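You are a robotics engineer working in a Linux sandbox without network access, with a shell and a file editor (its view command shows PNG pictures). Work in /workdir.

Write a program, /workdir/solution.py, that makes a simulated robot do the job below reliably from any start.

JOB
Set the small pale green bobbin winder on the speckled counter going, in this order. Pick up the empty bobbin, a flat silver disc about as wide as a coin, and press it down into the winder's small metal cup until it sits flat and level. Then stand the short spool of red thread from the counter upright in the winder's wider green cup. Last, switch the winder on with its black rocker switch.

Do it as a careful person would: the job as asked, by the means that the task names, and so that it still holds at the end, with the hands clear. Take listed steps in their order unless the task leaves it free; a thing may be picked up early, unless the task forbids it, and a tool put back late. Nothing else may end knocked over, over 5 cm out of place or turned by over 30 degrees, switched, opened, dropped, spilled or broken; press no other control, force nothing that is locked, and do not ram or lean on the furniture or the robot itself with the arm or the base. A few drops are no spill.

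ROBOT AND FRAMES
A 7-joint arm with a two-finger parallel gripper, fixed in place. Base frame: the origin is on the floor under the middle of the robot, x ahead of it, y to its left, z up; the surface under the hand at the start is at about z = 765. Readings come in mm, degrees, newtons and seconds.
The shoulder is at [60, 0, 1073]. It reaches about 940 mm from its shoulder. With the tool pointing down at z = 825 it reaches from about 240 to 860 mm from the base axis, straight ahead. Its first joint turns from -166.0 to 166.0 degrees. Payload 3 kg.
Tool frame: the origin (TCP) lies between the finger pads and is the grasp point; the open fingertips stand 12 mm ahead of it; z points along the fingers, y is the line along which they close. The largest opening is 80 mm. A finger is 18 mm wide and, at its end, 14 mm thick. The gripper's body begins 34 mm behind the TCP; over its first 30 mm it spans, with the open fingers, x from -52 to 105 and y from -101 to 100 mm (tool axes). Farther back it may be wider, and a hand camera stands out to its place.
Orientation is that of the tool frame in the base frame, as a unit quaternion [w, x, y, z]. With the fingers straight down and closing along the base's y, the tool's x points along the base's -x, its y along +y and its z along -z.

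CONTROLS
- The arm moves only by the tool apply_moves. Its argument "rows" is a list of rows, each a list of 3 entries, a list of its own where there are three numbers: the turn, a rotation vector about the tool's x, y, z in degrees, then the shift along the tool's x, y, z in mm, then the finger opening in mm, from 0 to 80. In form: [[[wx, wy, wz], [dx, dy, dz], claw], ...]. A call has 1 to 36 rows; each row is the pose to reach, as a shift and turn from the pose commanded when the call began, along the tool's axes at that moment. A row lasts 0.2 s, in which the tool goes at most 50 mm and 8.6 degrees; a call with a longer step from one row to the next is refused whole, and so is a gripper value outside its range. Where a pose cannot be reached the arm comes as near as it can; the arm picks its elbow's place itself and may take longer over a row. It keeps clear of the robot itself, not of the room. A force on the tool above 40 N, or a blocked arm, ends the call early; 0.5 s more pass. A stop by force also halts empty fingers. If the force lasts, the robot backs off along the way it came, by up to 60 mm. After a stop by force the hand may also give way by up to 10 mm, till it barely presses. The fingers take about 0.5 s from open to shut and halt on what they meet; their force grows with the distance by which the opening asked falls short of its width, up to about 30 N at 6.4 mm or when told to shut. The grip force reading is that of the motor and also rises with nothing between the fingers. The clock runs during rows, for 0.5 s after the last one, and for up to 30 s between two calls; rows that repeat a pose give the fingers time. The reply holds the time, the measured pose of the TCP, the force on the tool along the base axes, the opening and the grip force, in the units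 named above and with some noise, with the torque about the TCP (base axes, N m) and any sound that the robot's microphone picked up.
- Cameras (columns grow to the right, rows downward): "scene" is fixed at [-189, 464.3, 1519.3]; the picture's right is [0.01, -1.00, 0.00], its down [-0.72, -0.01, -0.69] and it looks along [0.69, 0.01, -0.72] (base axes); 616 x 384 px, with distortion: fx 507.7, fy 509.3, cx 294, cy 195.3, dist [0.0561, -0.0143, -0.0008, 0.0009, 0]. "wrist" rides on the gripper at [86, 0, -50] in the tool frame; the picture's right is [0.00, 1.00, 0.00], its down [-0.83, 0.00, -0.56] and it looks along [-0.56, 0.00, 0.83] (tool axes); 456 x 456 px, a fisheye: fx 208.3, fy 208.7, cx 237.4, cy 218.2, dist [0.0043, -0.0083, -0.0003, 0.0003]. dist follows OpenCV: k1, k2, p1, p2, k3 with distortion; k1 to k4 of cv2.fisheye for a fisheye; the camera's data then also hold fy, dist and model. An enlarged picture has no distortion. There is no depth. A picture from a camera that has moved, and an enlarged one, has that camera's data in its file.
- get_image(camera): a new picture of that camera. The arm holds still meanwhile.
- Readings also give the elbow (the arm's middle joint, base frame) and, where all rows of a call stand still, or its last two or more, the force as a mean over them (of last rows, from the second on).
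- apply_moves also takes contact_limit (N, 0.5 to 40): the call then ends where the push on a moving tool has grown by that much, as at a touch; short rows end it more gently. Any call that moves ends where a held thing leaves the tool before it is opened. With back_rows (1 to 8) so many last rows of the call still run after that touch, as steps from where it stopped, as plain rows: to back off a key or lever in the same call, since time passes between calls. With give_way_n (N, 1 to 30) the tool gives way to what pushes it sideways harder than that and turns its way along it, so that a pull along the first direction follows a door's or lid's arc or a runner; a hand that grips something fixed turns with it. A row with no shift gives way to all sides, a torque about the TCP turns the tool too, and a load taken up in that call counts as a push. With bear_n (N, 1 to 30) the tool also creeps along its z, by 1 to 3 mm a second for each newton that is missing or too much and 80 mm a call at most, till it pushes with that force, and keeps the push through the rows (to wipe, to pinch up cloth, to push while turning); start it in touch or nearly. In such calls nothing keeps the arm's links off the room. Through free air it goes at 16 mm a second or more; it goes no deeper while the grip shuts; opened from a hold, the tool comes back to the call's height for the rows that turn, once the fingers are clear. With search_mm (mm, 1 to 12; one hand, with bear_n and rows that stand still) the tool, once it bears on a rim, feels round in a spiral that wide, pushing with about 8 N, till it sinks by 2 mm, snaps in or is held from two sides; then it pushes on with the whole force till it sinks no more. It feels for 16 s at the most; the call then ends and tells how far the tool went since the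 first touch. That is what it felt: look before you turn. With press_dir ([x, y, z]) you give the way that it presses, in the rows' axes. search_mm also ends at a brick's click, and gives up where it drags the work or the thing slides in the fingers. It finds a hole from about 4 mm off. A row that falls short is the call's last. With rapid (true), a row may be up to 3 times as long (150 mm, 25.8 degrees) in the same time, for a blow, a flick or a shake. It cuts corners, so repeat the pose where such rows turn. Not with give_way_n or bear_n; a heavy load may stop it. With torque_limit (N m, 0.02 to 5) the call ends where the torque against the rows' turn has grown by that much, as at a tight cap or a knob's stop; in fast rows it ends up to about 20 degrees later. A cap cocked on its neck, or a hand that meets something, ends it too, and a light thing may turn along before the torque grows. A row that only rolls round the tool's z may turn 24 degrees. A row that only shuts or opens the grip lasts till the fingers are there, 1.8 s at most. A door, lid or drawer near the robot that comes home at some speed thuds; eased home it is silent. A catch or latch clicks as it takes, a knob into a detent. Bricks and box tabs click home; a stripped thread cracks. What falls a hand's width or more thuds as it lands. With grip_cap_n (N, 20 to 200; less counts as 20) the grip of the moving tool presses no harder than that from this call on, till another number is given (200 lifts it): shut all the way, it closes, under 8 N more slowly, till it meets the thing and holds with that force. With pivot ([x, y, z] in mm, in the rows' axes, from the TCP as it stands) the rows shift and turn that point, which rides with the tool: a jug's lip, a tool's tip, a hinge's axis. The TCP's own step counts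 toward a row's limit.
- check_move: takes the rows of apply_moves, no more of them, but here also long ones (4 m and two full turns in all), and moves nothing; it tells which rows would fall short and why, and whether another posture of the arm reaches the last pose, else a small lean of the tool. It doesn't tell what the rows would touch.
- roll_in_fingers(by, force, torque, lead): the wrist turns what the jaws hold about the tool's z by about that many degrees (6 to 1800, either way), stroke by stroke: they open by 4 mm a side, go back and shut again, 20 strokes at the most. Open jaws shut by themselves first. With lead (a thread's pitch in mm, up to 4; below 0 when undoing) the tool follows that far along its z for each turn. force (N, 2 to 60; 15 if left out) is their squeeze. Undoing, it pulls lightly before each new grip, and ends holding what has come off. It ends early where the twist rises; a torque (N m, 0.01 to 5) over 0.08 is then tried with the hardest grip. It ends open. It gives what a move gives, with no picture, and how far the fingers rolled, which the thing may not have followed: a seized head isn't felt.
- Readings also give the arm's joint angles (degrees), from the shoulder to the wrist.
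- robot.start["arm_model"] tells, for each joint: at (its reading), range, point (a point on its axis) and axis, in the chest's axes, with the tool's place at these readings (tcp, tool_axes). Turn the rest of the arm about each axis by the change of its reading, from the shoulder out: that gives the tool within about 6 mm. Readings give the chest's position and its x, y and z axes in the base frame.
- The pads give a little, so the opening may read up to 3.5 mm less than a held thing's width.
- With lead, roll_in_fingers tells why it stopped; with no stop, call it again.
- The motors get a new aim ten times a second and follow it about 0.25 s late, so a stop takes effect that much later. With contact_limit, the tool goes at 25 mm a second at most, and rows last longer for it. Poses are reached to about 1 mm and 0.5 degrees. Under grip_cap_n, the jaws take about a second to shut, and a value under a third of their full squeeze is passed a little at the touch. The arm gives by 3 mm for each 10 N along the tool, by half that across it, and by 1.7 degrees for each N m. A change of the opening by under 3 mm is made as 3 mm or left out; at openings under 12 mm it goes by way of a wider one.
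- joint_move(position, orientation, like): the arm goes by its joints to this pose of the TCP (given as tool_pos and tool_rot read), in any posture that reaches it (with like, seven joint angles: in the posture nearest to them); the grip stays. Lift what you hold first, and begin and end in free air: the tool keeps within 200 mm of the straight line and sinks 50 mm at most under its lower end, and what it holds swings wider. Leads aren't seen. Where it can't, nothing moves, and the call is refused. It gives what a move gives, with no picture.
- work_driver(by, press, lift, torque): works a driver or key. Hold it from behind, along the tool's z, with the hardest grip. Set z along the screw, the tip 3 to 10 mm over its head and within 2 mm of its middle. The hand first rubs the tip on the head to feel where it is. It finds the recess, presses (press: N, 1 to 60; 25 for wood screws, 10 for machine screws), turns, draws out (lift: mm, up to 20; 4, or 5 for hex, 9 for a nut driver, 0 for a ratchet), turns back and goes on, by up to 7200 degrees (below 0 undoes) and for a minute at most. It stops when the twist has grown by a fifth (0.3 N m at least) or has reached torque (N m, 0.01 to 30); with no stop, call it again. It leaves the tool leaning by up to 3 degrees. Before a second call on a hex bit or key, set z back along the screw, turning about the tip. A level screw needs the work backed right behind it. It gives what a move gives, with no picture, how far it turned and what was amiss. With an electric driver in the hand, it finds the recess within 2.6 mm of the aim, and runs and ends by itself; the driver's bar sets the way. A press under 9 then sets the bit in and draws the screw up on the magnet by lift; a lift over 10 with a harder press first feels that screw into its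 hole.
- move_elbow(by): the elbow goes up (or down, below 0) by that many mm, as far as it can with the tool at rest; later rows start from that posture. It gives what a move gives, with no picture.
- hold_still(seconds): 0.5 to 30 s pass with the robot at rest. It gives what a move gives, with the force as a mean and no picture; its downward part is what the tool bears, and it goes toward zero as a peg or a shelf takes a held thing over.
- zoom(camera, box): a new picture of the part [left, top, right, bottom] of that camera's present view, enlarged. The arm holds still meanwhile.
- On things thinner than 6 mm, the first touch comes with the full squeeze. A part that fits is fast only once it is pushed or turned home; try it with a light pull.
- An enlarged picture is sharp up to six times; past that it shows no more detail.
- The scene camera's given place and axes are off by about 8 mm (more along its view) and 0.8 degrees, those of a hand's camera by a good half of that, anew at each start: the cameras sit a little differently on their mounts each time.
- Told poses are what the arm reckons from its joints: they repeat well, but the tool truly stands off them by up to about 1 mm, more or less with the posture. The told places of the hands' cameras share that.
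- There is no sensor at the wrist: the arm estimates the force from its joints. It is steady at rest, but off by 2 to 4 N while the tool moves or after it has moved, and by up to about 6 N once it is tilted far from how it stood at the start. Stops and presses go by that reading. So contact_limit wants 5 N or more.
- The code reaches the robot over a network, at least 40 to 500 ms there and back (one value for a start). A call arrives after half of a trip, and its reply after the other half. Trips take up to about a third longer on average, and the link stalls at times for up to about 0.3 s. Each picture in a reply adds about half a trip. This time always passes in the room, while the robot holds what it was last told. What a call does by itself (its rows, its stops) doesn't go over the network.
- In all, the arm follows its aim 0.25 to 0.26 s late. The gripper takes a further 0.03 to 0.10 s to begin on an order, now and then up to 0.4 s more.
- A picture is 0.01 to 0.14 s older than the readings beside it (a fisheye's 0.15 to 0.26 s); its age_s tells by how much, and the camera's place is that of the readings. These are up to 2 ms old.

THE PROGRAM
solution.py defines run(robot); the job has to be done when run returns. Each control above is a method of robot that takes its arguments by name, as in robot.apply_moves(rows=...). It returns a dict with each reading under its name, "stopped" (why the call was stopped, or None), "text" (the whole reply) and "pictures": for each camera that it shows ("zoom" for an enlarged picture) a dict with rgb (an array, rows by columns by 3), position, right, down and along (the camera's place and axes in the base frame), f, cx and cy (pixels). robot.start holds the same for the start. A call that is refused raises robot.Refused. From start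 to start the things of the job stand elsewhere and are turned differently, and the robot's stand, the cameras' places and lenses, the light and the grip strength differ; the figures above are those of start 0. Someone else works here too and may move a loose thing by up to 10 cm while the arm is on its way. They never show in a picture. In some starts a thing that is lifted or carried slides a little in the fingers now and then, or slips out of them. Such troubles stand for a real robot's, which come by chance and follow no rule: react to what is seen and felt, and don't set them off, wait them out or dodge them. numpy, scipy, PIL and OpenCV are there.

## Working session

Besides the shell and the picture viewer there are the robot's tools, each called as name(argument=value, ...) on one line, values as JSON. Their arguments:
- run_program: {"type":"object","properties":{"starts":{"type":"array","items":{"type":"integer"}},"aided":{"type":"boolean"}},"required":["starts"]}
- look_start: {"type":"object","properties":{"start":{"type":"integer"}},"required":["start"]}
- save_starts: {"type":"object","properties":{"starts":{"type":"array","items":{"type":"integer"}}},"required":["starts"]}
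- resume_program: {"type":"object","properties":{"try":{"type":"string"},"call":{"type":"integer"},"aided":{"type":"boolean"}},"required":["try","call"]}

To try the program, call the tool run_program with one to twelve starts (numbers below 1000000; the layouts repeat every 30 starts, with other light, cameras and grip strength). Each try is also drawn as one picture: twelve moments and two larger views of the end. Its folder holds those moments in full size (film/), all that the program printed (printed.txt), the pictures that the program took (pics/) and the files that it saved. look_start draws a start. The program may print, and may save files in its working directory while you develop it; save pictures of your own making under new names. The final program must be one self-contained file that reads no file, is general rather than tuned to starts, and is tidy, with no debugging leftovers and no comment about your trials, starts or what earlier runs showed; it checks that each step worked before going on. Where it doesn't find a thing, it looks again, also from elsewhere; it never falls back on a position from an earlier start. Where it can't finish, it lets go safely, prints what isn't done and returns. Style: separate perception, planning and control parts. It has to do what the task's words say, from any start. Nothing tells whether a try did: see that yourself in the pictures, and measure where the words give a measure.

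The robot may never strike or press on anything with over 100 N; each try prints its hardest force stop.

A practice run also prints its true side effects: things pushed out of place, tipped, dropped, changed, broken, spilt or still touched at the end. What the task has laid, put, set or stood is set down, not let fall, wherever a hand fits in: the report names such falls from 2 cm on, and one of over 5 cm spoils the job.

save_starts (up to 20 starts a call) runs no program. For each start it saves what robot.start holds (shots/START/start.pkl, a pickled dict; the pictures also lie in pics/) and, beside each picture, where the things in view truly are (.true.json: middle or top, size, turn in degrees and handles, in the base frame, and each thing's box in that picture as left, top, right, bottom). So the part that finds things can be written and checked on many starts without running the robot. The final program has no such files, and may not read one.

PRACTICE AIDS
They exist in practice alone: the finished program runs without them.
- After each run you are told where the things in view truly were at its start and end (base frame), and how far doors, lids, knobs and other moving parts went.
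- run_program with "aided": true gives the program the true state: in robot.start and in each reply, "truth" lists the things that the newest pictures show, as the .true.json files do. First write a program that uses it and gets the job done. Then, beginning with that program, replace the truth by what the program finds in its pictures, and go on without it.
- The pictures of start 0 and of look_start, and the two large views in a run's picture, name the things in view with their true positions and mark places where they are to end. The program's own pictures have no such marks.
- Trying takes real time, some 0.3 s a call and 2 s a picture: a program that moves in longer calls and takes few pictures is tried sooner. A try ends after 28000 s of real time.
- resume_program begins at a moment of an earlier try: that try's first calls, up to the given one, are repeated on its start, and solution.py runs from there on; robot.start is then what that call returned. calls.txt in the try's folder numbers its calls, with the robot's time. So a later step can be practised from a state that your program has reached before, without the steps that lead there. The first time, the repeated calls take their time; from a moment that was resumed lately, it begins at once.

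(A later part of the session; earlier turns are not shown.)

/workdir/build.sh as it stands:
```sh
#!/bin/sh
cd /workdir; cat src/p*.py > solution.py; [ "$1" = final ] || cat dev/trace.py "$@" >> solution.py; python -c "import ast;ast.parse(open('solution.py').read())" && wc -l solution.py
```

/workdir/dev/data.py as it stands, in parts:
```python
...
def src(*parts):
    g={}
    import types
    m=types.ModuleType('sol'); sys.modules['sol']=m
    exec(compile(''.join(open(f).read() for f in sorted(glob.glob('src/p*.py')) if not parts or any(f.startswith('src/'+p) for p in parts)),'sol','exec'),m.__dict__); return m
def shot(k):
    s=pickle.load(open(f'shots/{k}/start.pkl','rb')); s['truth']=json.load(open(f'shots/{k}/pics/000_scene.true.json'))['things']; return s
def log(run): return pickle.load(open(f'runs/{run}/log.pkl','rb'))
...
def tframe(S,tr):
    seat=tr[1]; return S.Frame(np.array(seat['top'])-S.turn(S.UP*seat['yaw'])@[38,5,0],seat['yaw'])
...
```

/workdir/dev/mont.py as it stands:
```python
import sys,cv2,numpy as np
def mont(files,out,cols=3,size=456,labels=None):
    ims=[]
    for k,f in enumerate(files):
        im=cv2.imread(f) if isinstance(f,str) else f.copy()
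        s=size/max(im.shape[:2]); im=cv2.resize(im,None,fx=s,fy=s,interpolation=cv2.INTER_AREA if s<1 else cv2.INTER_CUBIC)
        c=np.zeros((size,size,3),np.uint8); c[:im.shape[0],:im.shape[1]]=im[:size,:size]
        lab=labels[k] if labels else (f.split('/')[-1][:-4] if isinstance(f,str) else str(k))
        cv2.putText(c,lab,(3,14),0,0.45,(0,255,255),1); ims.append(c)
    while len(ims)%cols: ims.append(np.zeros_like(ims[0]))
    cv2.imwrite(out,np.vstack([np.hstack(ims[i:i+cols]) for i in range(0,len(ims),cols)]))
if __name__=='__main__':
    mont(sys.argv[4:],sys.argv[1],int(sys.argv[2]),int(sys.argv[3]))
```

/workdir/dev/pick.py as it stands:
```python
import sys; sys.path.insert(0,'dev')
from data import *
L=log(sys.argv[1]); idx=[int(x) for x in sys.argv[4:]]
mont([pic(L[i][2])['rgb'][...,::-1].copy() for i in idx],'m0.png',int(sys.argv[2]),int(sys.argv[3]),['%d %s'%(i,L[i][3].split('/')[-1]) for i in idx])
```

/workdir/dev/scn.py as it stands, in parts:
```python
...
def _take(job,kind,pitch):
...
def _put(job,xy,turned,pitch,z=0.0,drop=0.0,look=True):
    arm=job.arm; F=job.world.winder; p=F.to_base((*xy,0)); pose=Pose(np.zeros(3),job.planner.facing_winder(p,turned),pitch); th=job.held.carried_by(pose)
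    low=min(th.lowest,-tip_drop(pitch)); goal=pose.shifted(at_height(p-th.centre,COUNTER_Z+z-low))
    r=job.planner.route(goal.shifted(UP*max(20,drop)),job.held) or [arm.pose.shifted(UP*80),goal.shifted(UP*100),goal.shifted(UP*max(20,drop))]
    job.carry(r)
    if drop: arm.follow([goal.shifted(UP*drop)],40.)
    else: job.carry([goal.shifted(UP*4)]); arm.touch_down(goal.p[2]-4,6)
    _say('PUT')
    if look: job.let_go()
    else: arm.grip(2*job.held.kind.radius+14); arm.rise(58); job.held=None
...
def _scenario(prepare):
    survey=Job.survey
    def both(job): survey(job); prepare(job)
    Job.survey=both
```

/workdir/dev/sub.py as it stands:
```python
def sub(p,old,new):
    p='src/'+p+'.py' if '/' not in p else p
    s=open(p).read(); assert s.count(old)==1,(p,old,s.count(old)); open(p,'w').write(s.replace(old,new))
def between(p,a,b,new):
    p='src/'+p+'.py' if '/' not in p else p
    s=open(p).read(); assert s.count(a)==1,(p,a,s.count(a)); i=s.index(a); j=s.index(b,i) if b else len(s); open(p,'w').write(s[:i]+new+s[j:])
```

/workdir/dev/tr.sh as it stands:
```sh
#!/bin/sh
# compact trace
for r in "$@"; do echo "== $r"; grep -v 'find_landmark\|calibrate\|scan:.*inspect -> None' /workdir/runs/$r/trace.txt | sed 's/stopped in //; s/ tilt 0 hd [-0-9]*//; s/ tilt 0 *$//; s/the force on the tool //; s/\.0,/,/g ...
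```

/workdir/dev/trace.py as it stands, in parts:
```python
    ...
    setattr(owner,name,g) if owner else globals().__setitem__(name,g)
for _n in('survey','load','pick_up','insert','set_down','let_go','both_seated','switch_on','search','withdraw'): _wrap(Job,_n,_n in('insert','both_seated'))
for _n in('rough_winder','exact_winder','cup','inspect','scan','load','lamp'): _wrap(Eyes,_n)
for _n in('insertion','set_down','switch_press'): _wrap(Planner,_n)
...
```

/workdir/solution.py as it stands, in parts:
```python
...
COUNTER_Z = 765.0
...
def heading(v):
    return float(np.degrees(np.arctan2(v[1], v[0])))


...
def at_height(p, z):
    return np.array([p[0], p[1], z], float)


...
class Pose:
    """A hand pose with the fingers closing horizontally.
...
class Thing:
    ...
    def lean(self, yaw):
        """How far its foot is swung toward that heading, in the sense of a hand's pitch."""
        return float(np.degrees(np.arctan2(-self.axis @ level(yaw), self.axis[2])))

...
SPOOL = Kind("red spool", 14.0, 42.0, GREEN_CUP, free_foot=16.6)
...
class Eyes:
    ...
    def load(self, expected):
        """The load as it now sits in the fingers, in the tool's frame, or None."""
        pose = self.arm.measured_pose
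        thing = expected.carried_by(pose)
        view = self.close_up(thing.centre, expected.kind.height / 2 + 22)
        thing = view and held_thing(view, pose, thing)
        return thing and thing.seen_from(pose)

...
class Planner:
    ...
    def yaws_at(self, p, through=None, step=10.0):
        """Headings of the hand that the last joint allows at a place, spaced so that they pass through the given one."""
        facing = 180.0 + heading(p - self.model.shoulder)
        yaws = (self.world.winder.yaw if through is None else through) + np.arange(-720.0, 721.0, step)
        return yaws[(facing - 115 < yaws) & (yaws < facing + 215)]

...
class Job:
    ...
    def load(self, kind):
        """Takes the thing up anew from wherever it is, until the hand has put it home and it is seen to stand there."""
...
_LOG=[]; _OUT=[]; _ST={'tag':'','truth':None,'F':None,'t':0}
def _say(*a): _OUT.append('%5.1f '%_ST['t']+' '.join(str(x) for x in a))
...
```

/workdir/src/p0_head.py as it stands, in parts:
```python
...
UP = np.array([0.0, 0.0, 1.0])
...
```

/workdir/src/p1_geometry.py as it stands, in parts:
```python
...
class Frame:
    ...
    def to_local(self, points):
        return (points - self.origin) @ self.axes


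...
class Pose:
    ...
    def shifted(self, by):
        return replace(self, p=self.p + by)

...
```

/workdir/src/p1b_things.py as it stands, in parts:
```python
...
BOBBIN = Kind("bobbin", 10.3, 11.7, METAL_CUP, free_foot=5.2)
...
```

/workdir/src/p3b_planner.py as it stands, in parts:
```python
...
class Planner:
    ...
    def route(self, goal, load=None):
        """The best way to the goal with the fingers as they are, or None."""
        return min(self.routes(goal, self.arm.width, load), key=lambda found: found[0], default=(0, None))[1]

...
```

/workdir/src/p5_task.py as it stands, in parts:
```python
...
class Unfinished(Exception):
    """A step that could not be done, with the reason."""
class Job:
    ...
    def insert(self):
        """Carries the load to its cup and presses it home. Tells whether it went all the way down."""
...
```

```bash
cd /workdir && cat > /tmp/e1.py <<'EOF'
import sys; sys.path.insert(0,'dev')
from sub import *
sub('dev/scn.py',"""    r=job.planner.route(goal.shifted(UP*max(20,drop)),job.held) or [arm.pose.shifted(UP*80),goal.shifted(UP*100),goal.shifted(UP*max(20,drop))]
""","""    r=job.planner.route(goal.shifted(UP*max(20,drop)),job.held)
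    if r is None:
        r=job.planner.route(goal.shifted(UP*(max(20,drop)+40)),job.held)
        if r is None: raise Unfinished('scenario: no route')
        r=r+[goal.shifted(UP*max(20,drop))]
""")
sub('dev/trace.py',"'switch_on','search','withdraw')","'switch_on','search','withdraw','examine')")
sub('dev/trace.py',"for _n in('rough_winder',","for _n in('take_hints','rough_winder',")
EOF
python /tmp/e1.py; cat > dev/exp_x.py <<'EOF'
def _prep(job):
    _take(job,BOBBIN,45); _put(job,(0,-200),-40,-30,look=True)
_scenario(_prep)
EOF
./build.sh dev/scn.py dev/exp_x.py
```

```text
1699 solution.py
```

run_program(starts=[91,93,95], aided=true)

```text
start 91: the program ran to its end; ended at 135 s after 104 calls; force stops 0; side effects: none; picture: runs/020_start91/film.png
truly, at the start (base frame, mm): empty bobbin middle [265.0, 321.0, 771.0], turned 142.0 degrees; bobbin winder bobbin seat top [518.0, 634.0, 811.0], turned -45.0 degrees; thread spool middle [371.0, 601.0, 786.0], turned -36.0 degrees; bobbin winder spool holder top [470.0, 689.0, 808.0], turned -45.0 degrees; bobbin winder power switch middle [471.0, 640.0, 813.0], turned to -7.0 degrees (shut -7.0, open 7.0); sewing machine handwheel middle [307.0, 697.0, 985.0], turned to 0.0 degrees (shut 0.0, open 360.0); thread spool middle [361.0, 431.0, 786.0], turned 45.0 degrees; laminator reverse button middle [598.0, 463.0, 858.0], slid to -0.0 (shut 0.0, open 3.0); sewing machine stitch dial middle [202.0, 704.0, 915.0], turned to 0.0 degrees (shut 0.0, open 70.0); thread spool middle [226.0, 792.0, 1071.0], turned 45.0 degrees; bobbin winder spindle cup middle [518.0, 634.0, 811.0], turned to 0.0 degrees (shut 0.0, open 360.0); sewing machine power switch middle [301.0, 704.0, 805.0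], turned to -7.0 degrees (shut -7.0, open 7.0); bobbin winder middle [488.0, 658.0, 794.0], turned -45.0 degrees; card in a laminating pouch middle [566.0, 240.0, 795.0], turned -45.0 degrees
truly, at the end (base frame, mm): empty bobbin middle [518.0, 633.0, 817.0], turned 88.0 degrees; bobbin winder bobbin seat top [518.0, 634.0, 811.0], turned 135.0 degrees; thread spool middle [470.0, 690.0, 829.0], turned -47.0 degrees; bobbin winder spool holder top [470.0, 689.0, 808.0], turned -45.0 degrees; bobbin winder power switch middle [470.0, 640.0, 813.0], turned to 7.0 degrees (shut -7.0, open 7.0); thread spool middle [361.0, 431.0, 786.0], turned 45.0 degrees; sewing machine handwheel middle [307.0, 697.0, 985.0], turned to 0.0 degrees (shut 0.0, open 360.0); sewing machine power switch middle [301.0, 704.0, 805.0], turned to -7.0 degrees (shut -7.0, open 7.0); bobbin winder spindle cup middle [518.0, 634.0, 811.0], turned to 3059.8 degrees (shut 0.0, open 360.0); bobbin winder middle [488.0, 658.0, 794.0], turned -45.0 degrees; sewing machine stitch dial middle [202.0, 704.0, 915.0], turned to 0.0 degrees (shut 0.0, open 70.0); laminator reverse button middle [598.0, 463.0, 858.0], slid to -0.0 (shut 0.0, open 3.0); thread spool middle [226.0, 792.0, 1071.0], turned 45.0 degrees; card in a laminating pouch middle [566.0, 240.0, 795.0], turned -45.0 degrees; sewing machine middle [165.0, 857.0, 915.0], turned -45.0 degrees; laminator middle [686.0, 360.0, 810.0], turned -45.0 degrees
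truly, parts that move: bobbin winder power switch turns from -7 (shut) to 7 (open) degrees: -7 at the start, -7 to 7 on the way, 7 at the end; sewing machine handwheel turns from 0 (shut) to 360 (open) degrees: 0 at the start, 0 to 0 on the way, 0 at the end; laminator reverse button slides from 0 (shut) to 3 (open) mm: -0 at the start, -0 to -0 on the way, -0 at the end; sewing machine stitch dial turns from 0 (shut) to 70 (open) degrees: 0 at the start, 0 to 0 on the way, 0 at the end; bobbin winder spindle cup turns from 0 (shut) to 360 (open) degrees: 0 at the start, -0.9 to 3059.8 on the way, 3059.8 at the end; sewing machine power switch turns from -7 (shut) to 7 (open) degrees: -7 at the start, -7 to -7 on the way, -7 at the end
Done: the bobbin and the spool are in their cups and the winder runs.

start 93: the program ran to its end; ended at 159 s after 106 calls; force stops 0; side effects: none; picture: runs/020_start93/film.png
truly, at the start (base frame, mm): empty bobbin middle [306.0, 334.0, 771.0], turned -29.0 degrees; bobbin winder bobbin seat top [715.0, 182.0, 811.0], turned -90.0 degrees; thread spool middle [372.0, 378.0, 786.0], turned 99.0 degrees; bobbin winder spool holder top [720.0, 255.0, 808.0], turned -90.0 degrees; bobbin winder power switch middle [685.0, 220.0, 813.0], turned to -7.0 degrees (shut -7.0, open 7.0); thread spool middle [460.0, 150.0, 786.0], turned 0.0 degrees; laminator reverse button middle [650.0, 5.0, 858.0], slid to -0.0 (shut 0.0, open 3.0); card in a laminating pouch middle [470.0, -130.0, 795.0], turned -90.0 degrees; sewing machine handwheel middle [610.0, 376.0, 985.0], turned to 0.0 degrees (shut 0.0, open 360.0); bobbin winder spindle cup middle [715.0, 182.0, 811.0], turned to 0.0 degrees (shut 0.0, open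 360.0); laminator middle [640.0, -130.0, 810.0], turned -90.0 degrees; sewing machine stitch dial middle [540.0, 455.0, 915.0], turned to 0.0 degrees (shut 0.0, open 70.0); bobbin winder middle [710.0, 220.0, 794.0], turned -90.0 degrees
truly, at the end (base frame, mm): empty bobbin middle [715.0, 182.0, 817.0], turned -172.0 degrees; bobbin winder bobbin seat top [715.0, 182.0, 811.0], turned -62.0 degrees; thread spool middle [721.0, 255.0, 829.0], turned 148.0 degrees; bobbin winder spool holder top [720.0, 255.0, 808.0], turned -90.0 degrees; bobbin winder power switch middle [685.0, 220.0, 813.0], turned to 7.0 degrees (shut -7.0, open 7.0); thread spool middle [460.0, 150.0, 786.0], turned 0.0 degrees; sewing machine handwheel middle [610.0, 376.0, 985.0], turned to 0.0 degrees (shut 0.0, open 360.0); sewing machine power switch middle [610.0, 385.0, 805.0], turned to -7.0 degrees (shut -7.0, open 7.0); bobbin winder spindle cup middle [715.0, 182.0, 811.0], turned to 3628.2 degrees (shut 0.0, open 360.0); bobbin winder middle [710.0, 220.0, 794.0], turned -90.0 degrees; sewing machine stitch dial middle [540.0, 455.0, 915.0], turned to 0.0 degrees (shut 0.0, open 70.0); laminator reverse button middle [650.0, 5.0, 858.0], slid to -0.0 (shut 0.0, open 3.0); thread spool middle [620.0, 500.0, 1071.0], turned 0.0 degrees; card in a laminating pouch middle [470.0, -130.0, 795.0], turned -90.0 degrees; sewing machine middle [623.0, 590.0, 915.0], turned -90.0 degrees; laminator middle [640.0, -130.0, 810.0], turned -90.0 degrees
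truly, parts that move: bobbin winder power switch turns from -7 (shut) to 7 (open) degrees: -7 at the start, -7 to 7 on the way, 7 at the end; laminator reverse button slides from 0 (shut) to 3 (open) mm: -0 at the start, -0 to -0 on the way, -0 at the end; sewing machine handwheel turns from 0 (shut) to 360 (open) degrees: 0 at the start, 0 to 0 on the way, 0 at the end; bobbin winder spindle cup turns from 0 (shut) to 360 (open) degrees: 0 at the start, -2.1 to 3628.2 on the way, 3628.2 at the end; sewing machine stitch dial turns from 0 (shut) to 70 (open) degrees: 0 at the start, 0 to 0 on the way, 0 at the end; sewing machine power switch turns from -7 (shut) to 7 (open) degrees: -7 at the start, -7 to -7 on the way, -7 at the end; sewing machine bobbin door turns from 0 (shut) to 92 (open) degrees: 0 at the start, 0 to 0 on the way, 0 at the end
Done: the bobbin and the spool are in their cups and the winder runs.

start 95: the program ran to its end; ended at 118 s after 100 calls; force stops 0; side effects: none; picture: runs/020_start95/film.png
truly, at the start (base frame, mm): empty bobbin middle [132.0, 574.0, 771.0], turned 61.0 degrees; bobbin winder bobbin seat top [377.0, 634.0, 811.0], turned -45.0 degrees; thread spool middle [110.0, 386.0, 786.0], turned 120.0 degrees; bobbin winder spool holder top [329.0, 689.0, 808.0], turned -45.0 degrees; bobbin winder power switch middle [329.0, 640.0, 813.0], turned to -7.0 degrees (shut -7.0, open 7.0); sewing machine handwheel middle [165.0, 698.0, 985.0], turned to 0.0 degrees (shut 0.0, open 360.0); laminator reverse button middle [456.0, 463.0, 858.0], slid to -0.0 (shut 0.0, open 3.0); thread spool middle [219.0, 431.0, 786.0], turned 45.0 degrees; thread spool middle [85.0, 792.0, 1071.0], turned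 45.0 degrees; bobbin winder spindle cup middle [377.0, 634.0, 811.0], turned to 0.0 degrees (shut 0.0, open 360.0); sewing machine stitch dial middle [60.0, 704.0, 915.0], turned to 0.0 degrees (shut 0.0, open 70.0); bobbin winder middle [346.0, 658.0, 794.0], turned -45.0 degrees; sewing machine power switch middle [159.0, 704.0, 805.0], turned to -7.0 degrees (shut -7.0, open 7.0); card in a laminating pouch middle [424.0, 240.0, 795.0], turned -45.0 degrees; laminator middle [544.0, 361.0, 810.0], turned -45.0 degrees
truly, at the end (base frame, mm): empty bobbin middle [377.0, 633.0, 817.0], turned -99.0 degrees; bobbin winder bobbin seat top [377.0, 634.0, 811.0], turned 131.0 degrees; thread spool middle [329.0, 689.0, 829.0], turned 173.0 degrees; bobbin winder spool holder top [329.0, 689.0, 808.0], turned -45.0 degrees; bobbin winder power switch middle [329.0, 640.0, 813.0], turned to 7.0 degrees (shut -7.0, open 7.0); thread spool middle [219.0, 431.0, 786.0], turned 45.0 degrees; sewing machine handwheel middle [165.0, 698.0, 985.0], turned to 0.0 degrees (shut 0.0, open 360.0); sewing machine power switch middle [159.0, 704.0, 805.0], turned to -7.0 degrees (shut -7.0, open 7.0); bobbin winder spindle cup middle [377.0, 634.0, 811.0], turned to 3056.0 degrees (shut 0.0, open 360.0); bobbin winder middle [346.0, 658.0, 794.0], turned -45.0 degrees; sewing machine stitch dial middle [60.0, 704.0, 915.0], turned to 0.0 degrees (shut 0.0, open 70.0); laminator reverse button middle [456.0, 463.0, 858.0], slid to -0.0 (shut 0.0, open 3.0); thread spool middle [85.0, 792.0, 1071.0], turned 45.0 degrees; card in a laminating pouch middle [424.0, 240.0, 795.0], turned -45.0 degrees; sewing machine middle [23.0, 857.0, 915.0], turned -45.0 degrees; laminator middle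 [544.0, 361.0, 810.0], turned -45.0 degrees
truly, parts that move: bobbin winder power switch turns from -7 (shut) to 7 (open) degrees: -7 at the start, -7 to 7 on the way, 7 at the end; sewing machine handwheel turns from 0 (shut) to 360 (open) degrees: 0 at the start, 0 to 0 on the way, 0 at the end; laminator reverse button slides from 0 (shut) to 3 (open) mm: -0 at the start, -0 to -0 on the way, -0 at the end; bobbin winder spindle cup turns from 0 (shut) to 360 (open) degrees: 0 at the start, 0 to 3056 on the way, 3056 at the end; sewing machine stitch dial turns from 0 (shut) to 70 (open) degrees: 0 at the start, 0 to 0 on the way, 0 at the end; sewing machine power switch turns from -7 (shut) to 7 (open) degrees: -7 at the start, -7 to -7 on the way, -7 at the end
Done: the bobbin and the spool are in their cups and the winder runs.
```

```bash
cd /workdir && dev/tr.sh 020_start91 020_start93 020_start95 | grep -v 'rough_winder\|exact_winder\|lamp\|switch_press' | awk '/^==/{n=0} {n++; if(n<24)print}'
```

```text
== 020_start91
 22.4 #18 search:bobbin.inspect -> None 
 25.5 #29 scan:bobbin.inspect -> bobbin [80.8, -397, 5.9] TRUE [80.4, -395.2, 6]
 25.5 #29 search:bobbin.scan -> bobbin [80.8, -397, 5.9] TRUE [80.4, -395.2, 6] tilt 0 (3s)
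 25.5 #29 search:bobbin.take_hints -> ([124.8, -215.1, 5.9], [79.6, -387.6, 5.9], [-111.5, -247, 5.9], [-112.6, -75.6, 5.9], [-75.2, -11.8, 5.9]) 
 25.5 grasp -> plan [84, -397.8, 20] cost 12 yaw 345 pitch 45 top 270
 33.9 #32 pick_up.inspect -> bobbin [79.1, -396.2, 5.9] TRUE [80.4, -395.2, 6]
 39.6 #36 .load -> load[-11.9, 1.1, 7.3] lean 3.9 at [78.7, -397.3, 25.8] TRUE [79.7, -395.9, 26]
 46.6 #39 stop: row 4: changed by as much as [8.4, -188.5, 18.1] w 18.4 []
 46.6 #39 touch dz 2.2 xy err [0.7 0.7] joints [ 4. 69. 60. 96. -37. 66. -111.]
 46.6 PUT
 49.5 #42 let_go.inspect -> bobbin [3.3, -203.6, 10.3] tilt 90 hd 50 TRUE [4.1, -201.5, 10] tilt 90 
 49.5 grasp -> plan [3.3, -203.6, 16.4] cost 42 yaw 230 pitch -10 top 76
 49.5 #42 pick_up.elbow_swing -> None 
 57.1 #46 pick_up.inspect -> bobbin [3.6, -201.4, 10.4] tilt 91 hd -129 TRUE [4.1, -201.5, 10] tilt 90 
 57.1 grasp -> plan [3.6, -201.4, 16.4] cost 49 yaw 231 pitch -10 top 68
 57.1 #46 pick_up.elbow_swing -> None 
 59.8 #49 pick_up.inspect -> bobbin [3.7, -201.3, 10.3] tilt 90 hd -129 TRUE [4.1, -201.5, 10] tilt 90 
 66.3 #53 insert.load -> load[0.7, 0.1, 5.7] lean -93.3 at [3.7, -200.8, 29.4] TRUE [4.1, -201.5, 29] tilt 90 
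 66.3 #53 insert.insertion -> None 
 66.3 #53 load:bobbin.insert -> False 
 66.3 #53 set_down.set_down -> plan [-44.7, -226, 15.9] cost 63 yaw 500 pitch 35 top 38 
 75.4 #56 set_down.load -> load[0.9, -0.4, 6.1] lean -48.8 at [-47.5, -223.4, 30.8] TRUE [-47.6, -223.4, 29] tilt 135 
== 020_start93
 25.6 #18 search:bobbin.inspect -> None 
 29.2 #29 scan:bobbin.inspect -> bobbin [-112.9, -404.5, 5.9] TRUE [-114, -404, 6]
 29.2 #29 search:bobbin.scan -> bobbin [-112.9, -404.5, 5.9] TRUE [-114, -404, 6] tilt 0 (4s)
 29.2 #29 search:bobbin.take_hints -> ([126.5, -215.7, 5.9], [-109.8, -393.4, 5.9], [-221, 122.8, 5.9], [-111.1, -245.1, 5.9], [-107.8, -71.5, 5.9]) 
 29.2 grasp -> plan [-110.5, -402.1, 20] cost 10 yaw 405 pitch 45 top 270
 39.1 #32 pick_up.inspect -> bobbin [-113.5, -404.6, 5.9] TRUE [-114, -404, 6]
 46.0 #36 .load -> load[-12.6, 0.8, 7.2] lean 1.4 at [-113.4, -405, 25.8] TRUE [-114, -404, 26]
 53.9 #39 stop: row 5: changed by as much as [10.6, -189.1, 14.1] w 18.5 []
 53.9 #39 touch dz -1.8 xy err [0.2 0.3] joints [ -40. 54. 55. 122. -28. 47. -107.]
 53.9 PUT
 57.0 #42 let_go.inspect -> bobbin [4.3, -200.4, 10.5] tilt 88 hd 50 TRUE [2, -200, 10] tilt 90 
 57.0 grasp -> plan [4.3, -200.4, 16.7] cost 48 yaw 230 pitch -10 top 72
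 57.0 #42 pick_up.elbow_swing -> None 
 65.1 #46 pick_up.inspect -> bobbin [3.5, -198.9, 10.4] tilt 91 hd 227 TRUE [2, -200, 10] tilt 90 
 65.1 grasp -> plan [3.5, -198.9, 16.7] cost 41 yaw 227 pitch -10 top 69
 65.1 #46 pick_up.elbow_swing -> None 
 68.2 #49 pick_up.inspect -> bobbin [4.6, -198.8, 10.5] tilt 88 hd 227 TRUE [2, -200, 10] tilt 90 
 75.5 #53 insert.load -> load[1.3, 0.3, 6.2] lean -90.0 at [4.5, -198.8, 29.7] TRUE [2, -201, 29] tilt 90 
 75.5 #53 insert.insertion -> None 
 75.5 #53 load:bobbin.insert -> False 
 75.5 #53 set_down.set_down -> plan [-7.6, -155.8, 16.2] cost 52 yaw 260 pitch 30 top 37 
 78.9 #55 set_down.load -> load[1.2, 0.5, 7.3] lean -53.8 at [-8.6, -160.5, 30] TRUE [-10, -162, 31] tilt 130 
== 020_start95
 21.0 #17 search:bobbin.inspect -> None 
 24.0 #28 scan:bobbin.inspect -> bobbin [-90.9, -212.1, 5.9] TRUE [-92.8, -210.7, 6]
 24.0 #28 search:bobbin.scan -> bobbin [-90.9, -212.1, 5.9] TRUE [-92.8, -210.7, 6] tilt 0 (4s)
 24.0 #28 search:bobbin.take_hints -> ([-81.4, -217.4, 5.9], [-227.3, 122.5, 5.9]) 
 24.0 grasp -> plan [-91.8, -208.9, 20] cost 11 yaw 465 pitch 45 top 270
 30.7 #31 pick_up.inspect -> bobbin [-91.1, -211.2, 5.9] TRUE [-92.8, -210.7, 6]
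 36.4 #35 .load -> load[-12.4, 1.5, 7.7] lean -0.1 at [-89.9, -211.1, 25.9] TRUE [-91.4, -210.7, 26]
 42.6 #38 stop: row 4: changed by as much as [9.2, -188.3, 15.1] w 19.6 []
 42.6 #38 touch dz -0.8 xy err [-0.2 -0.3] joints [ 23. 47. 44. 116. -8. 45. -118.]
 42.6 PUT
 45.3 #41 let_go.inspect -> bobbin [4.9, -201.9, 10.6] tilt 87 hd 58 TRUE [4.1, -201.5, 10] tilt 90 
 45.3 grasp -> plan [4.9, -201.9, 16.6] cost 42 yaw 418 pitch -10 top 73
 45.3 #41 pick_up.elbow_swing -> None 
 47.8 #44 pick_up.inspect -> bobbin [4.9, -202.5, 10.3] tilt 90 hd 54 TRUE [4.1, -201.5, 10] tilt 90 
 54.0 #48 insert.load -> load[1.5, 1, 6] lean -90.5 at [5.8, -203.4, 30] TRUE [5.5, -202.9, 30] tilt 90 
 54.0 #48 insert.insertion -> None 
 54.0 #48 load:bobbin.insert -> False 
 54.0 #48 set_down.set_down -> plan [-9.2, -155.1, 15.4] cost 48 yaw 460 pitch 35 top 36 
 57.3 #50 set_down.load -> load[1.5, 1.5, 6] lean -44.7 at [-8, -150.8, 31] TRUE [-8.7, -150.6, 31] tilt 45 
 61.9 #52 stop: row 12: changed by as much as [-9.5, -155.9, 15.1] w 18.8 []
 61.9 #52 touch dz -0.2 xy err [-0.9 -0.4] joints [ 60. 35. 9. 119. -123. 14. -49.]
 64.6 #55 let_go.inspect -> bobbin [-9, -153.5, 5.9] TRUE [-10.1, -153.4, 6]
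```

```bash
cd /workdir && cat > dev/mkscn.py <<'EOF'
"""usage: mkscn.py start:name ...   builds solution.py with a scenario for each start"""
import sys,os; sys.path.insert(0,'dev')
from data import *
CODE={
'edge_search':"_take(job,BOBBIN,45); _put(job,(-40,-150),-70,-30,look=False)",
'edge_far':"_take(job,BOBBIN,45); _put(job,(100,-330),-100,-30,look=False)",
'behind':"_take(job,BOBBIN,10); _put(job,(14,64),0,10,look=False)",
'ontop':"_take(job,BOBBIN,20); _put(job,(40,-28),0,20,z=43,look=False)",
'fallcup':"_take(job,BOBBIN,20); _put(job,(38,5),0,20,z=46,drop=22)",
'rimcup':"_take(job,BOBBIN,20); _put(job,(38,-2),0,20,z=50)",
'ingreen':"_take(job,BOBBIN,20); _put(job,(-35,10),0,20,z=43,drop=14)",
'spool_fall':"job.load(BOBBIN); _take(job,SPOOL,20); _put(job,(-35,10),0,20,z=43,drop=26)",
'spool_rim':"job.load(BOBBIN); _take(job,SPOOL,20); _put(job,(-35,2),0,20,z=58,drop=8)",
'spool_rim2':"job.load(BOBBIN); _take(job,SPOOL,20); _put(job,(-28,14),0,20,z=58,drop=14)",
'spool_top':"job.load(BOBBIN); _take(job,SPOOL,20); _put(job,(-35,-27),0,20,z=43,drop=20)",
'spool_lie':"job.load(BOBBIN); _take(job,SPOOL,40); _put(job,(-20,-130),-60,-10,drop=15)",
'spool_head':"job.load(BOBBIN); _take(job,SPOOL,40); _put(job,(0,-160),0,-20); job.planner.grips_on_side=lambda t,s,only_righting=False:[(0,Pose(at_height(t.centre,COUNTER_Z+19),y,40)) for y in job.planner.yaws_at(t.centre,heading(t.axis),180.) if t.lean(y)>0]; _take(job,SPOOL,40); del job.planner.grips_on_side; _put(job,(0,-160),-60,-30)",
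}
t=''
for a in sys.argv[1:]:
    k,n=a.split(':'); s=shot(int(k)); t+="    if np.allclose(_LOG[0][2]['tool_pos'],%s,atol=0.6) and np.allclose(_LOG[0][2]['pictures']['scene']['position'],%s,atol=0.6): _say('SCENARIO %s'); %s\n"%(list(s['tool_pos']),np.array(s['pictures']['scene']['position']).tolist(),n,CODE[n])
open('dev/exp_x.py','w').write('def _prep(job):\n'+t+'_scenario(_prep)\n'); os.system('./build.sh dev/scn.py dev/exp_x.py')
EOF
cat > dev/after.sh <<'EOF'
#!/bin/sh
# trace after the last PUT
for r in "$@"; do dev/tr.sh $r > /tmp/t.txt; head -1 /tmp/t.txt; grep SCENARIO /tmp/t.txt; n=$(grep -n 'PUT' /tmp/t.txt | tail -1 | cut -d: -f1); tail -n +${n:-1} /tmp/t.txt | grep -v 'exact_winder\|lamp\|switch_press\|insert.cup\|insert.load' | head -${N:-22}; done
EOF
chmod +x dev/after.sh; python dev/mkscn.py 7:edge_search 9:behind 13:ontop 17:fallcup
```

```text
1702 solution.py
```

run_program(starts=[7,9,13,17], aided=true)

```text
start 7: the program ran to its end; ended at 63 s after 54 calls; force stops 0; side effects: none; picture: runs/021_start7/film.png
truly, at the start (base frame, mm): empty bobbin middle [380.0, 325.0, 771.0], turned -4.0 degrees; bobbin winder bobbin seat top [765.0, 132.0, 811.0], turned -90.0 degrees; thread spool middle [381.0, -9.0, 786.0], turned -31.0 degrees; bobbin winder spool holder top [770.0, 205.0, 808.0], turned -90.0 degrees; bobbin winder power switch middle [735.0, 170.0, 813.0], turned to -7.0 degrees (shut -7.0, open 7.0); sewing machine handwheel middle [660.0, 326.0, 985.0], turned to 0.0 degrees (shut 0.0, open 360.0); sewing machine stitch dial middle [590.0, 405.0, 915.0], turned to 0.0 degrees (shut 0.0, open 70.0); thread spool middle [670.0, 450.0, 1071.0], turned 0.0 degrees; thread spool middle [510.0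, 100.0, 786.0], turned 0.0 degrees; sewing machine power switch middle [660.0, 335.0, 805.0], turned to -7.0 degrees (shut -7.0, open 7.0); sewing machine middle [673.0, 540.0, 915.0], turned -90.0 degrees
truly, at the end (base frame, mm): empty bobbin middle [611.0, 205.0, 775.0], turned 20.0 degrees; bobbin winder bobbin seat top [765.0, 132.0, 811.0], turned -90.0 degrees; thread spool middle [381.0, -9.0, 786.0], turned -31.0 degrees; bobbin winder spool holder top [770.0, 205.0, 808.0], turned -90.0 degrees; bobbin winder power switch middle [735.0, 170.0, 813.0], turned to -7.0 degrees (shut -7.0, open 7.0); thread spool middle [510.0, 100.0, 786.0], turned 0.0 degrees; sewing machine handwheel middle [660.0, 326.0, 985.0], turned to 0.0 degrees (shut 0.0, open 360.0); sewing machine stitch dial middle [590.0, 405.0, 915.0], turned to 0.0 degrees (shut 0.0, open 70.0); sewing machine power switch middle [660.0, 335.0, 805.0], turned to -7.0 degrees (shut -7.0, open 7.0); laminator reverse button middle [700.0, -45.0, 858.0], slid to -0.0 (shut 0.0, open 3.0); thread spool middle [670.0, 450.0, 1071.0], turned 0.0 degrees; bobbin winder spindle cup middle [765.0, 132.0, 811.0], turned to -0.0 degrees (shut 0.0, open 360.0); bobbin winder middle [760.0, 170.0, 794.0], turned -90.0 degrees; card in a laminating pouch middle [520.0, -180.0, 795.0], turned -90.0 degrees; sewing machine middle [673.0, 540.0, 915.0], turned -90.0 degrees
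truly, parts that move: bobbin winder power switch turns from -7 (shut) to 7 (open) degrees: -7 at the start, -7 to -7 on the way, -7 at the end; sewing machine handwheel turns from 0 (shut) to 360 (open) degrees: 0 at the start, 0 to 0 on the way, 0 at the end; sewing machine stitch dial turns from 0 (shut) to 70 (open) degrees: 0 at the start, 0 to 0 on the way, 0 at the end; sewing machine power switch turns from -7 (shut) to 7 (open) degrees: -7 at the start, -7 to -7 on the way, -7 at the end; laminator reverse button slides from 0 (shut) to 3 (open) mm: -0 at the start, -0 to -0 on the way, -0 at the end; bobbin winder spindle cup turns from 0 (shut) to 360 (open) degrees: 0 at the start, 0 to 0 on the way, -0 at the end; sewing machine bobbin door turns from 0 (shut) to 92 (open) degrees: 0 at the start, 0 to 0 on the way, 0 at the end
Stopped because the hand does not fit at the bobbin. Not done: seat the bobbin in the metal cup; stand the red spool in the green cup; switch the winder on.

start 9: the program ran to its end; ended at 279 s after 230 calls; force stops 1, the hardest at 65 N; side effects: winder was pushed out of place; picture: runs/021_start9/film.png
truly, at the start (base frame, mm): empty bobbin middle [348.0, 523.0, 771.0], turned 2.0 degrees; bobbin winder bobbin seat top [412.0, 599.0, 811.0], turned -45.0 degrees; thread spool middle [132.0, 546.0, 786.0], turned 90.0 degrees; bobbin winder spool holder top [364.0, 654.0, 808.0], turned -45.0 degrees; bobbin winder power switch middle [364.0, 605.0, 813.0], turned to -7.0 degrees (shut -7.0, open 7.0); sewing machine stitch dial middle [96.0, 668.0, 915.0], turned to 0.0 degrees (shut 0.0, open 70.0); thread spool middle [120.0, 757.0, 1071.0], turned 45.0 degrees; sewing machine handwheel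 middle [200.0, 662.0, 985.0], turned to 0.0 degrees (shut 0.0, open 360.0); sewing machine middle [58.0, 822.0, 915.0], turned -45.0 degrees; leather bookmark middle [-141.0, 665.0, 766.0], turned -45.0 degrees; sewing machine foot lever middle [0.0, 862.0, 933.0], turned to 0.2 degrees (shut 0.0, open 40.0); sewing machine power switch middle [194.0, 668.0, 805.0], turned to -7.0 degrees (shut -7.0, open 7.0); leather bookmark middle [-180.0, 704.0, 766.0], turned -45.0 degrees; sewing machine start button middle [-94.0, 882.0, 950.0], slid to -0.0 (shut 0.0, open 3.0); thread spool middle [255.0, 396.0, 786.0], turned 45.0 degrees
truly, at the end (base frame, mm): empty bobbin middle [384.0, 520.0, 817.0], turned -165.0 degrees; bobbin winder bobbin seat top [384.0, 518.0, 811.0], turned 26.0 degrees; thread spool middle [330.0, 568.0, 829.0], turned 73.0 degrees; bobbin winder spool holder top [331.0, 568.0, 808.0], turned -39.0 degrees; bobbin winder power switch middle [335.0, 519.0, 813.0], turned to 7.0 degrees (shut -7.0, open 7.0); thread spool middle [255.0, 396.0, 786.0], turned 45.0 degrees; bobbin winder spindle cup middle [384.0, 518.0, 811.0], turned to 3664.9 degrees (shut 0.0, open 360.0); bobbin winder middle [351.0, 538.0, 794.0], turned -39.0 degrees; laminator reverse button middle [491.0, 428.0, 858.0], slid to -0.0 (shut 0.0, open 3.0); sewing machine handwheel middle [200.0, 662.0, 985.0], turned to 0.0 degrees (shut 0.0, open 360.0); card in a laminating pouch middle [460.0, 205.0, 795.0], turned -45.0 degrees; sewing machine power switch middle [194.0, 668.0, 805.0], turned to -7.0 degrees (shut -7.0, open 7.0); sewing machine stitch dial middle [96.0, 668.0, 915.0], turned to 0.0 degrees (shut 0.0, open 70.0); laminator middle [580.0, 325.0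, 810.0], turned -45.0 degrees; bobbin winder cord middle [489.0, 677.0, 806.0]; thread spool middle [120.0, 757.0, 1071.0], turned 45.0 degrees
truly, parts that move: bobbin winder power switch turns from -7 (shut) to 7 (open) degrees: -7 at the start, -7 to 7 on the way, 7 at the end; sewing machine stitch dial turns from 0 (shut) to 70 (open) degrees: 0 at the start, 0 to 0 on the way, 0 at the end; sewing machine handwheel turns from 0 (shut) to 360 (open) degrees: 0 at the start, 0 to 0 on the way, 0 at the end; sewing machine foot lever turns from 0 (shut) to 40 (open) degrees: 0.2 at the start, 0.2 to 0.2 on the way, 0.2 at the end; sewing machine power switch turns from -7 (shut) to 7 (open) degrees: -7 at the start, -7 to -7 on the way, -7 at the end; sewing machine start button slides from 0 (shut) to 3 (open) mm: -0 at the start, -0 to -0 on the way, -0 at the end; laminator reverse button slides from 0 (shut) to 3 (open) mm: -0 at the start, -0 to -0 on the way, -0 at the end; bobbin winder spindle cup turns from 0 (shut) to 360 (open) degrees: 0 at the start, 0 to 3664.9 on the way, 3664.9 at the end
Done: the bobbin and the spool are in their cups and the winder runs.

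start 13: the program ran to its end; ended at 109 s after 89 calls; force stops 1, the hardest at 40 N; side effects: none; picture: runs/021_start13/film.png
truly, at the start (base frame, mm): empty bobbin middle [45.0, 608.0, 771.0], turned 79.0 degrees; bobbin winder bobbin seat top [483.0, 670.0, 811.0], turned -45.0 degrees; thread spool middle [93.0, 544.0, 786.0], turned -37.0 degrees; bobbin winder spool holder top [435.0, 725.0, 808.0], turned -45.0 degrees; bobbin winder power switch middle [435.0, 675.0, 813.0], turned to -7.0 degrees (shut -7.0, open 7.0); leather bookmark middle [-71.0, 735.0, 766.0], turned -45.0 degrees
truly, at the end (base frame, mm): empty bobbin middle [483.0, 670.0, 817.0], turned 48.0 degrees; bobbin winder bobbin seat top [483.0, 670.0, 811.0], turned -154.0 degrees; thread spool middle [436.0, 724.0, 829.0], turned 12.0 degrees; bobbin winder spool holder top [435.0, 725.0, 808.0], turned -45.0 degrees; bobbin winder power switch middle [435.0, 675.0, 813.0], turned to 7.0 degrees (shut -7.0, open 7.0); thread spool middle [325.0, 467.0, 786.0], turned 45.0 degrees; sewing machine handwheel middle [271.0, 733.0, 985.0], turned to 0.0 degrees (shut 0.0, open 360.0); sewing machine power switch middle [265.0, 739.0, 805.0], turned to -7.0 degrees (shut -7.0, open 7.0); bobbin winder spindle cup middle [483.0, 670.0, 811.0], turned to 2770.5 degrees (shut 0.0, open 360.0); bobbin winder middle [453.0, 693.0, 794.0], turned -45.0 degrees; sewing machine stitch dial middle [167.0, 739.0, 915.0], turned to 0.0 degrees (shut 0.0, open 70.0); laminator reverse button middle [562.0, 498.0, 858.0], slid to -0.0 (shut 0.0, open 3.0); thread spool middle [191.0, 827.0, 1071.0], turned 45.0 degrees; card in a laminating pouch middle [530.0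, 276.0, 795.0], turned -45.0 degrees; sewing machine middle [129.0, 893.0, 915.0], turned -45.0 degrees; laminator middle [651.0, 396.0, 810.0], turned -45.0 degrees
truly, parts that move: bobbin winder power switch turns from -7 (shut) to 7 (open) degrees: -7 at the start, -7 to 7 on the way, 7 at the end; sewing machine handwheel turns from 0 (shut) to 360 (open) degrees: 0 at the start, 0 to 0 on the way, 0 at the end; sewing machine stitch dial turns from 0 (shut) to 70 (open) degrees: 0 at the start, 0 to 0 on the way, 0 at the end; laminator reverse button slides from 0 (shut) to 3 (open) mm: -0 at the start, -0 to -0 on the way, -0 at the end; sewing machine power switch turns from -7 (shut) to 7 (open) degrees: -7 at the start, -7 to -7 on the way, -7 at the end; bobbin winder spindle cup turns from 0 (shut) to 360 (open) degrees: 0 at the start, -1.5 to 2770.5 on the way, 2770.5 at the end; sewing machine bobbin door turns from 0 (shut) to 92 (open) degrees: 0 at the start, 0 to 0 on the way, 0 at the end; sewing machine start button slides from 0 (shut) to 3 (open) mm: -0 at the start, -0 to -0 on the way, -0 at the end
Done: the bobbin and the spool are in their cups and the winder runs.

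start 17: the program ran to its end; ended at 135 s after 87 calls; force stops 0; side effects: none; picture: runs/021_start17/film.png
truly, at the start (base frame, mm): empty bobbin middle [37.0, 549.0, 771.0], turned 177.0 degrees; bobbin winder bobbin seat top [448.0, 634.0, 811.0], turned -45.0 degrees; thread spool middle [195.0, 623.0, 786.0], turned 123.0 degrees; bobbin winder spool holder top [400.0, 689.0, 808.0], turned -45.0 degrees; bobbin winder power switch middle [400.0, 640.0, 813.0], turned to -7.0 degrees (shut -7.0, open 7.0); sewing machine handwheel middle [236.0, 698.0, 985.0], turned to 0.0 degrees (shut 0.0, open 360.0); thread spool middle [156.0, 792.0, 1071.0], turned 45.0 degrees; sewing machine stitch dial middle [131.0, 704.0, 915.0], turned to 0.0 degrees (shut 0.0, open 70.0); thread spool middle [290.0, 431.0, 786.0], turned 45.0 degrees; sewing machine power switch middle [230.0, 704.0, 805.0], turned to -7.0 degrees (shut -7.0, open 7.0)
truly, at the end (base frame, mm): empty bobbin middle [447.0, 634.0, 817.0], turned -16.0 degrees; bobbin winder bobbin seat top [448.0, 634.0, 811.0], turned 54.0 degrees; thread spool middle [400.0, 692.0, 829.0], turned 123.0 degrees; bobbin winder spool holder top [400.0, 689.0, 808.0], turned -45.0 degrees; bobbin winder power switch middle [399.0, 640.0, 813.0], turned to 7.0 degrees (shut -7.0, open 7.0); thread spool middle [290.0, 431.0, 786.0], turned 45.0 degrees; sewing machine handwheel middle [236.0, 698.0, 985.0], turned to 0.0 degrees (shut 0.0, open 360.0); sewing machine power switch middle [230.0, 704.0, 805.0], turned to -7.0 degrees (shut -7.0, open 7.0); bobbin winder spindle cup middle [448.0, 634.0, 811.0], turned to 2978.9 degrees (shut 0.0, open 360.0); bobbin winder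 middle [417.0, 658.0, 794.0], turned -45.0 degrees; sewing machine stitch dial middle [131.0, 704.0, 915.0], turned to 0.0 degrees (shut 0.0, open 70.0); laminator reverse button middle [527.0, 463.0, 858.0], slid to -0.0 (shut 0.0, open 3.0); thread spool middle [156.0, 792.0, 1071.0], turned 45.0 degrees; card in a laminating pouch middle [495.0, 240.0, 795.0], turned -45.0 degrees; sewing machine middle [94.0, 857.0, 915.0], turned -45.0 degrees; laminator middle [615.0, 360.0, 810.0], turned -45.0 degrees
truly, parts that move: bobbin winder power switch turns from -7 (shut) to 7 (open) degrees: -7 at the start, -7 to 7 on the way, 7 at the end; sewing machine handwheel turns from 0 (shut) to 360 (open) degrees: 0 at the start, 0 to 0 on the way, 0 at the end; sewing machine stitch dial turns from 0 (shut) to 70 (open) degrees: 0 at the start, 0 to 0 on the way, 0 at the end; sewing machine power switch turns from -7 (shut) to 7 (open) degrees: -7 at the start, -7 to -7 on the way, -7 at the end; laminator reverse button slides from 0 (shut) to 3 (open) mm: -0 at the start, -0 to -0 on the way, -0 at the end; bobbin winder spindle cup turns from 0 (shut) to 360 (open) degrees: 0 at the start, -1.7 to 2978.9 on the way, 2978.9 at the end; sewing machine bobbin door turns from 0 (shut) to 92 (open) degrees: 0 at the start, 0 to 0 on the way, 0 at the end
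Done: the bobbin and the spool are in their cups and the winder runs.
```

```bash
cd /workdir && N=14 dev/after.sh 021_start7; N=30 dev/after.sh 021_start9;  N=12 dev/after.sh 021_start13 021_start17
```

```text
== 021_start7
 17.8 SCENARIO edge_search
 46.8 PUT
 53.1 #42 search:bobbin.inspect -> None 
 57.3 #54 scan:bobbin.inspect -> bobbin [43.3, 33.2, 5.9] TRUE [-35, -149, 10] tilt 90 
 57.3 #54 search:bobbin.scan -> bobbin [43.3, 33.2, 5.9] TRUE [-35, -149, 10] tilt 90 (4s)
 57.3 #54 search:bobbin.take_hints -> ([-35.4, -151.1, 5.9], [124, -216.4, 5.9], [-258.7, -242.9, 5.9], [-113.5, -246.6, 5.9], [-109.8, -73, 5.9]) 
 57.3 grasp -> None
 57.3 #54 pick_up.elbow_swing -> None (14s)
== 021_start9
 23.5 SCENARIO behind
 63.3 PUT
 68.9 #51 search:bobbin.inspect -> None 
 72.5 #64 search:bobbin.scan -> None (4s)
 87.6 #86 search:bobbin.scan -> None (4s)
104.1 #106 search:bobbin.scan -> None (4s)
120.1 #124 scan:bobbin.inspect -> bobbin [13.8, 67, 5.9] TRUE [12.5, 65.8, 6]
120.1 #124 search:bobbin.scan -> bobbin [13.8, 67, 5.9] TRUE [12.5, 65.8, 6] tilt 0 (4s)
120.1 #124 search:bobbin.take_hints -> ([163.7, -340.2, 5.9], [12.5, 110.9, 5.9], [16.9, 46, 48.9], [125, -216.4, 5.9], [-128.6, -271.7, 5.9]) 
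120.1 grasp -> plan [13.8, 67, 17.2] cost 52 yaw 450 pitch 0 top 170
120.1 #124 pick_up.elbow_swing -> None 
135.9 #127 pick_up.inspect -> bobbin [13.7, 66.7, 5.9] TRUE [12.5, 65.8, 6]
142.8 #131 insert.insertion -> plan [37.9, 8.4, 63.4] cost 2 yaw 450 pitch -0 top 90 
147.3 #132 load:bobbin.insert -> False 
147.3 #132 set_down.set_down -> plan [25.5, -154, 17.5] cost 5 yaw 500 pitch 0 top 87 
148.9 #133 stop: row 3: passed its limit at 65 [30.4, -61.6, 95.1] w 5.3 ['heard: thud']
151.9 #136 let_go.inspect -> None 
151.9 #144 let_go.scan -> None 
159.7 #146 search:bobbin.inspect -> bobbin [23.2, 0.5, 57.5] tilt 74 hd -2 TRUE [71.9, 126.6, 6] tilt 180 
159.7 #146 search:bobbin.take_hints -> ([34.7, 55.5, 5.9], [28.1, 29.1, 48.9], [47.6, -125.6, 5.9], [17.2, -94.8, 5.9], [82.8, -78.3, 5.9]) 
159.7 grasp -> plan [23.2, 0.5, 62.7] cost 41 yaw 358 pitch -10 top 150
159.7 #146 pick_up.elbow_swing -> None 
165.0 #149 pick_up.inspect -> None 
165.0 #154 scan:bobbin.inspect -> bobbin [72, 127.4, 5.9] TRUE [71.9, 126.6, 6] tilt 180 
165.0 #154 pick_up.scan -> bobbin [72, 127.4, 5.9] TRUE [71.9, 126.6, 6] tilt 180 
165.0 grasp -> plan [71.9, 128.1, 18.6] cost 70 yaw 280 pitch -10 top 115
165.0 #154 pick_up.elbow_swing -> None 
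175.0 #157 pick_up.inspect -> bobbin [71.9, 127.1, 5.9] TRUE [71.9, 126.6, 6] tilt 180 
178.8 #158 stop: row 4: changed by as much as [71.4, 129, 37] w 42.2 []
181.8 #161 let_go.inspect -> bobbin [72, 126.4, 5.9] TRUE [71.9, 126.6, 6] tilt 180 
181.8 grasp -> plan [71.8, 127.1, 18.6] cost 70 yaw 280 pitch -10 top 95
== 021_start13
 21.1 SCENARIO ontop
 48.4 PUT
 52.4 #43 search:bobbin.inspect -> bobbin [40.4, -28.4, 51.9] TRUE [40.1, -28.2, 49]
 52.4 #43 search:bobbin.take_hints -> () 
 52.4 grasp -> plan [41.4, -27.3, 65.6] cost 23 yaw 410 pitch 20 top 150
 55.0 #46 pick_up.inspect -> bobbin [39.7, -28.8, 48.9] TRUE [40.1, -28.2, 49]
 61.0 #50 insert.insertion -> plan [38.1, 5, 65.2] cost 0 yaw 450 pitch 23 top 85 
 71.6 #59 stop: row 7: changed by as much as [38.4, 4.2, 65.7] w 18.4 []
 71.6 #59 touch dz 0.1 xy err [-0.1 0.6] joints [ 40. 56. 23. 80. -44. 30. -140.]
 71.6 #59 load:bobbin.insert -> True 
 74.4 #62 let_go.inspect -> bobbin [38.1, 3, 51.9] TRUE [38, 3.6, 52]
 74.4 grasp -> plan [-148.7, -359.6, 31] cost 0 yaw 420 pitch 20 top 124
 78.2 #65 pick_up.inspect -> red spool [-148.9, -360.4, 21] TRUE [-148.7, -359.9, 21]
== 021_start17
 18.8 SCENARIO fallcup
 48.7 PUT
 51.6 #40 let_go.inspect -> bobbin [38.1, 2.7, 51.9] TRUE [38, 3.6, 52]
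 51.6 grasp -> plan [38.1, 4.2, 65.6] cost 15 yaw 450 pitch 20 top 147
 53.6 #43 pick_up.inspect -> bobbin [38.2, 3, 51.9] TRUE [38, 3.6, 52]
 59.8 #47 insert.insertion -> plan [37.7, 5.2, 65.7] cost 0 yaw 450 pitch 21 top 86 
 71.3 #56 stop: row 8: changed by as much as [37.4, 5.8, 65.6] w 18.3 []
 71.3 #56 touch dz 0.2 xy err [-0.4 0.3] joints [ 42. 47. 18. 93. -40. 25. -139.]
 71.3 #56 load:bobbin.insert -> True 
 74.2 #59 let_go.inspect -> bobbin [37.7, 5.3, 51.9] TRUE [37.3, 5.7, 52]
 74.2 grasp -> plan [-137.5, -180.8, 31.6] cost 71 yaw 190 pitch 40 top 124
 74.2 #59 pick_up.elbow_swing -> None (4s)
 89.7 #63 pick_up.inspect -> red spool [-132.5, -181.1, 22.3] tilt 4 hd 151 TRUE [-133.1, -181.7, 21]
```

```bash
cd /workdir && python dev/pick.py 021_start9 3 420 124 126 127 131 135 145; python - <<'EOF'
import sys; sys.path.insert(0,'dev')
from data import *
S=src('p0','p1'); L=log('021_start9'); F=tframe(S,L[0][2]['truth'])
for i in range(125,136):
    n,k,r,t=L[i]; tr=r.get('truth'); print(i,n,F.to_local(np.array(r['tool_pos'])).round(),r['gripper_width'],r['force'],tr and (F.to_local(np.array(tr[0]['centre'])).round(),F.to_local(np.array(tr[1]['top'])).round()))
EOF
```

```text
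125 apply_moves [14. 67. 71.] 42.3 [0.2, 0.4, 1.8] (array([13., 66.,  6.]), array([38.,  5., 46.]))Traceback (most recent call last):
  File "/workdir/dev/pick.py", line 4, in <module>
    mont([pic(L[i][2])['rgb'][...,::-1].copy() for i in idx],'m0.png',int(sys.argv[2]),int(sys.argv[3]),['%d %s'%(i,L[i][3].split('/')[-1]) for i in idx])
          ~~~^^^^^^^^^
  File "/workdir/dev/data.py", line 15, in pic
    def pic(r): return list(r['pictures'].values())[0]
                       ~~~~~~~~~~~~~~~~~~~~~~~~~~~~^^^
IndexError: list index out of range
Traceback (most recent call last):
  File "<stdin>", line 5, in <module>
KeyError: 'tool_pos'
```

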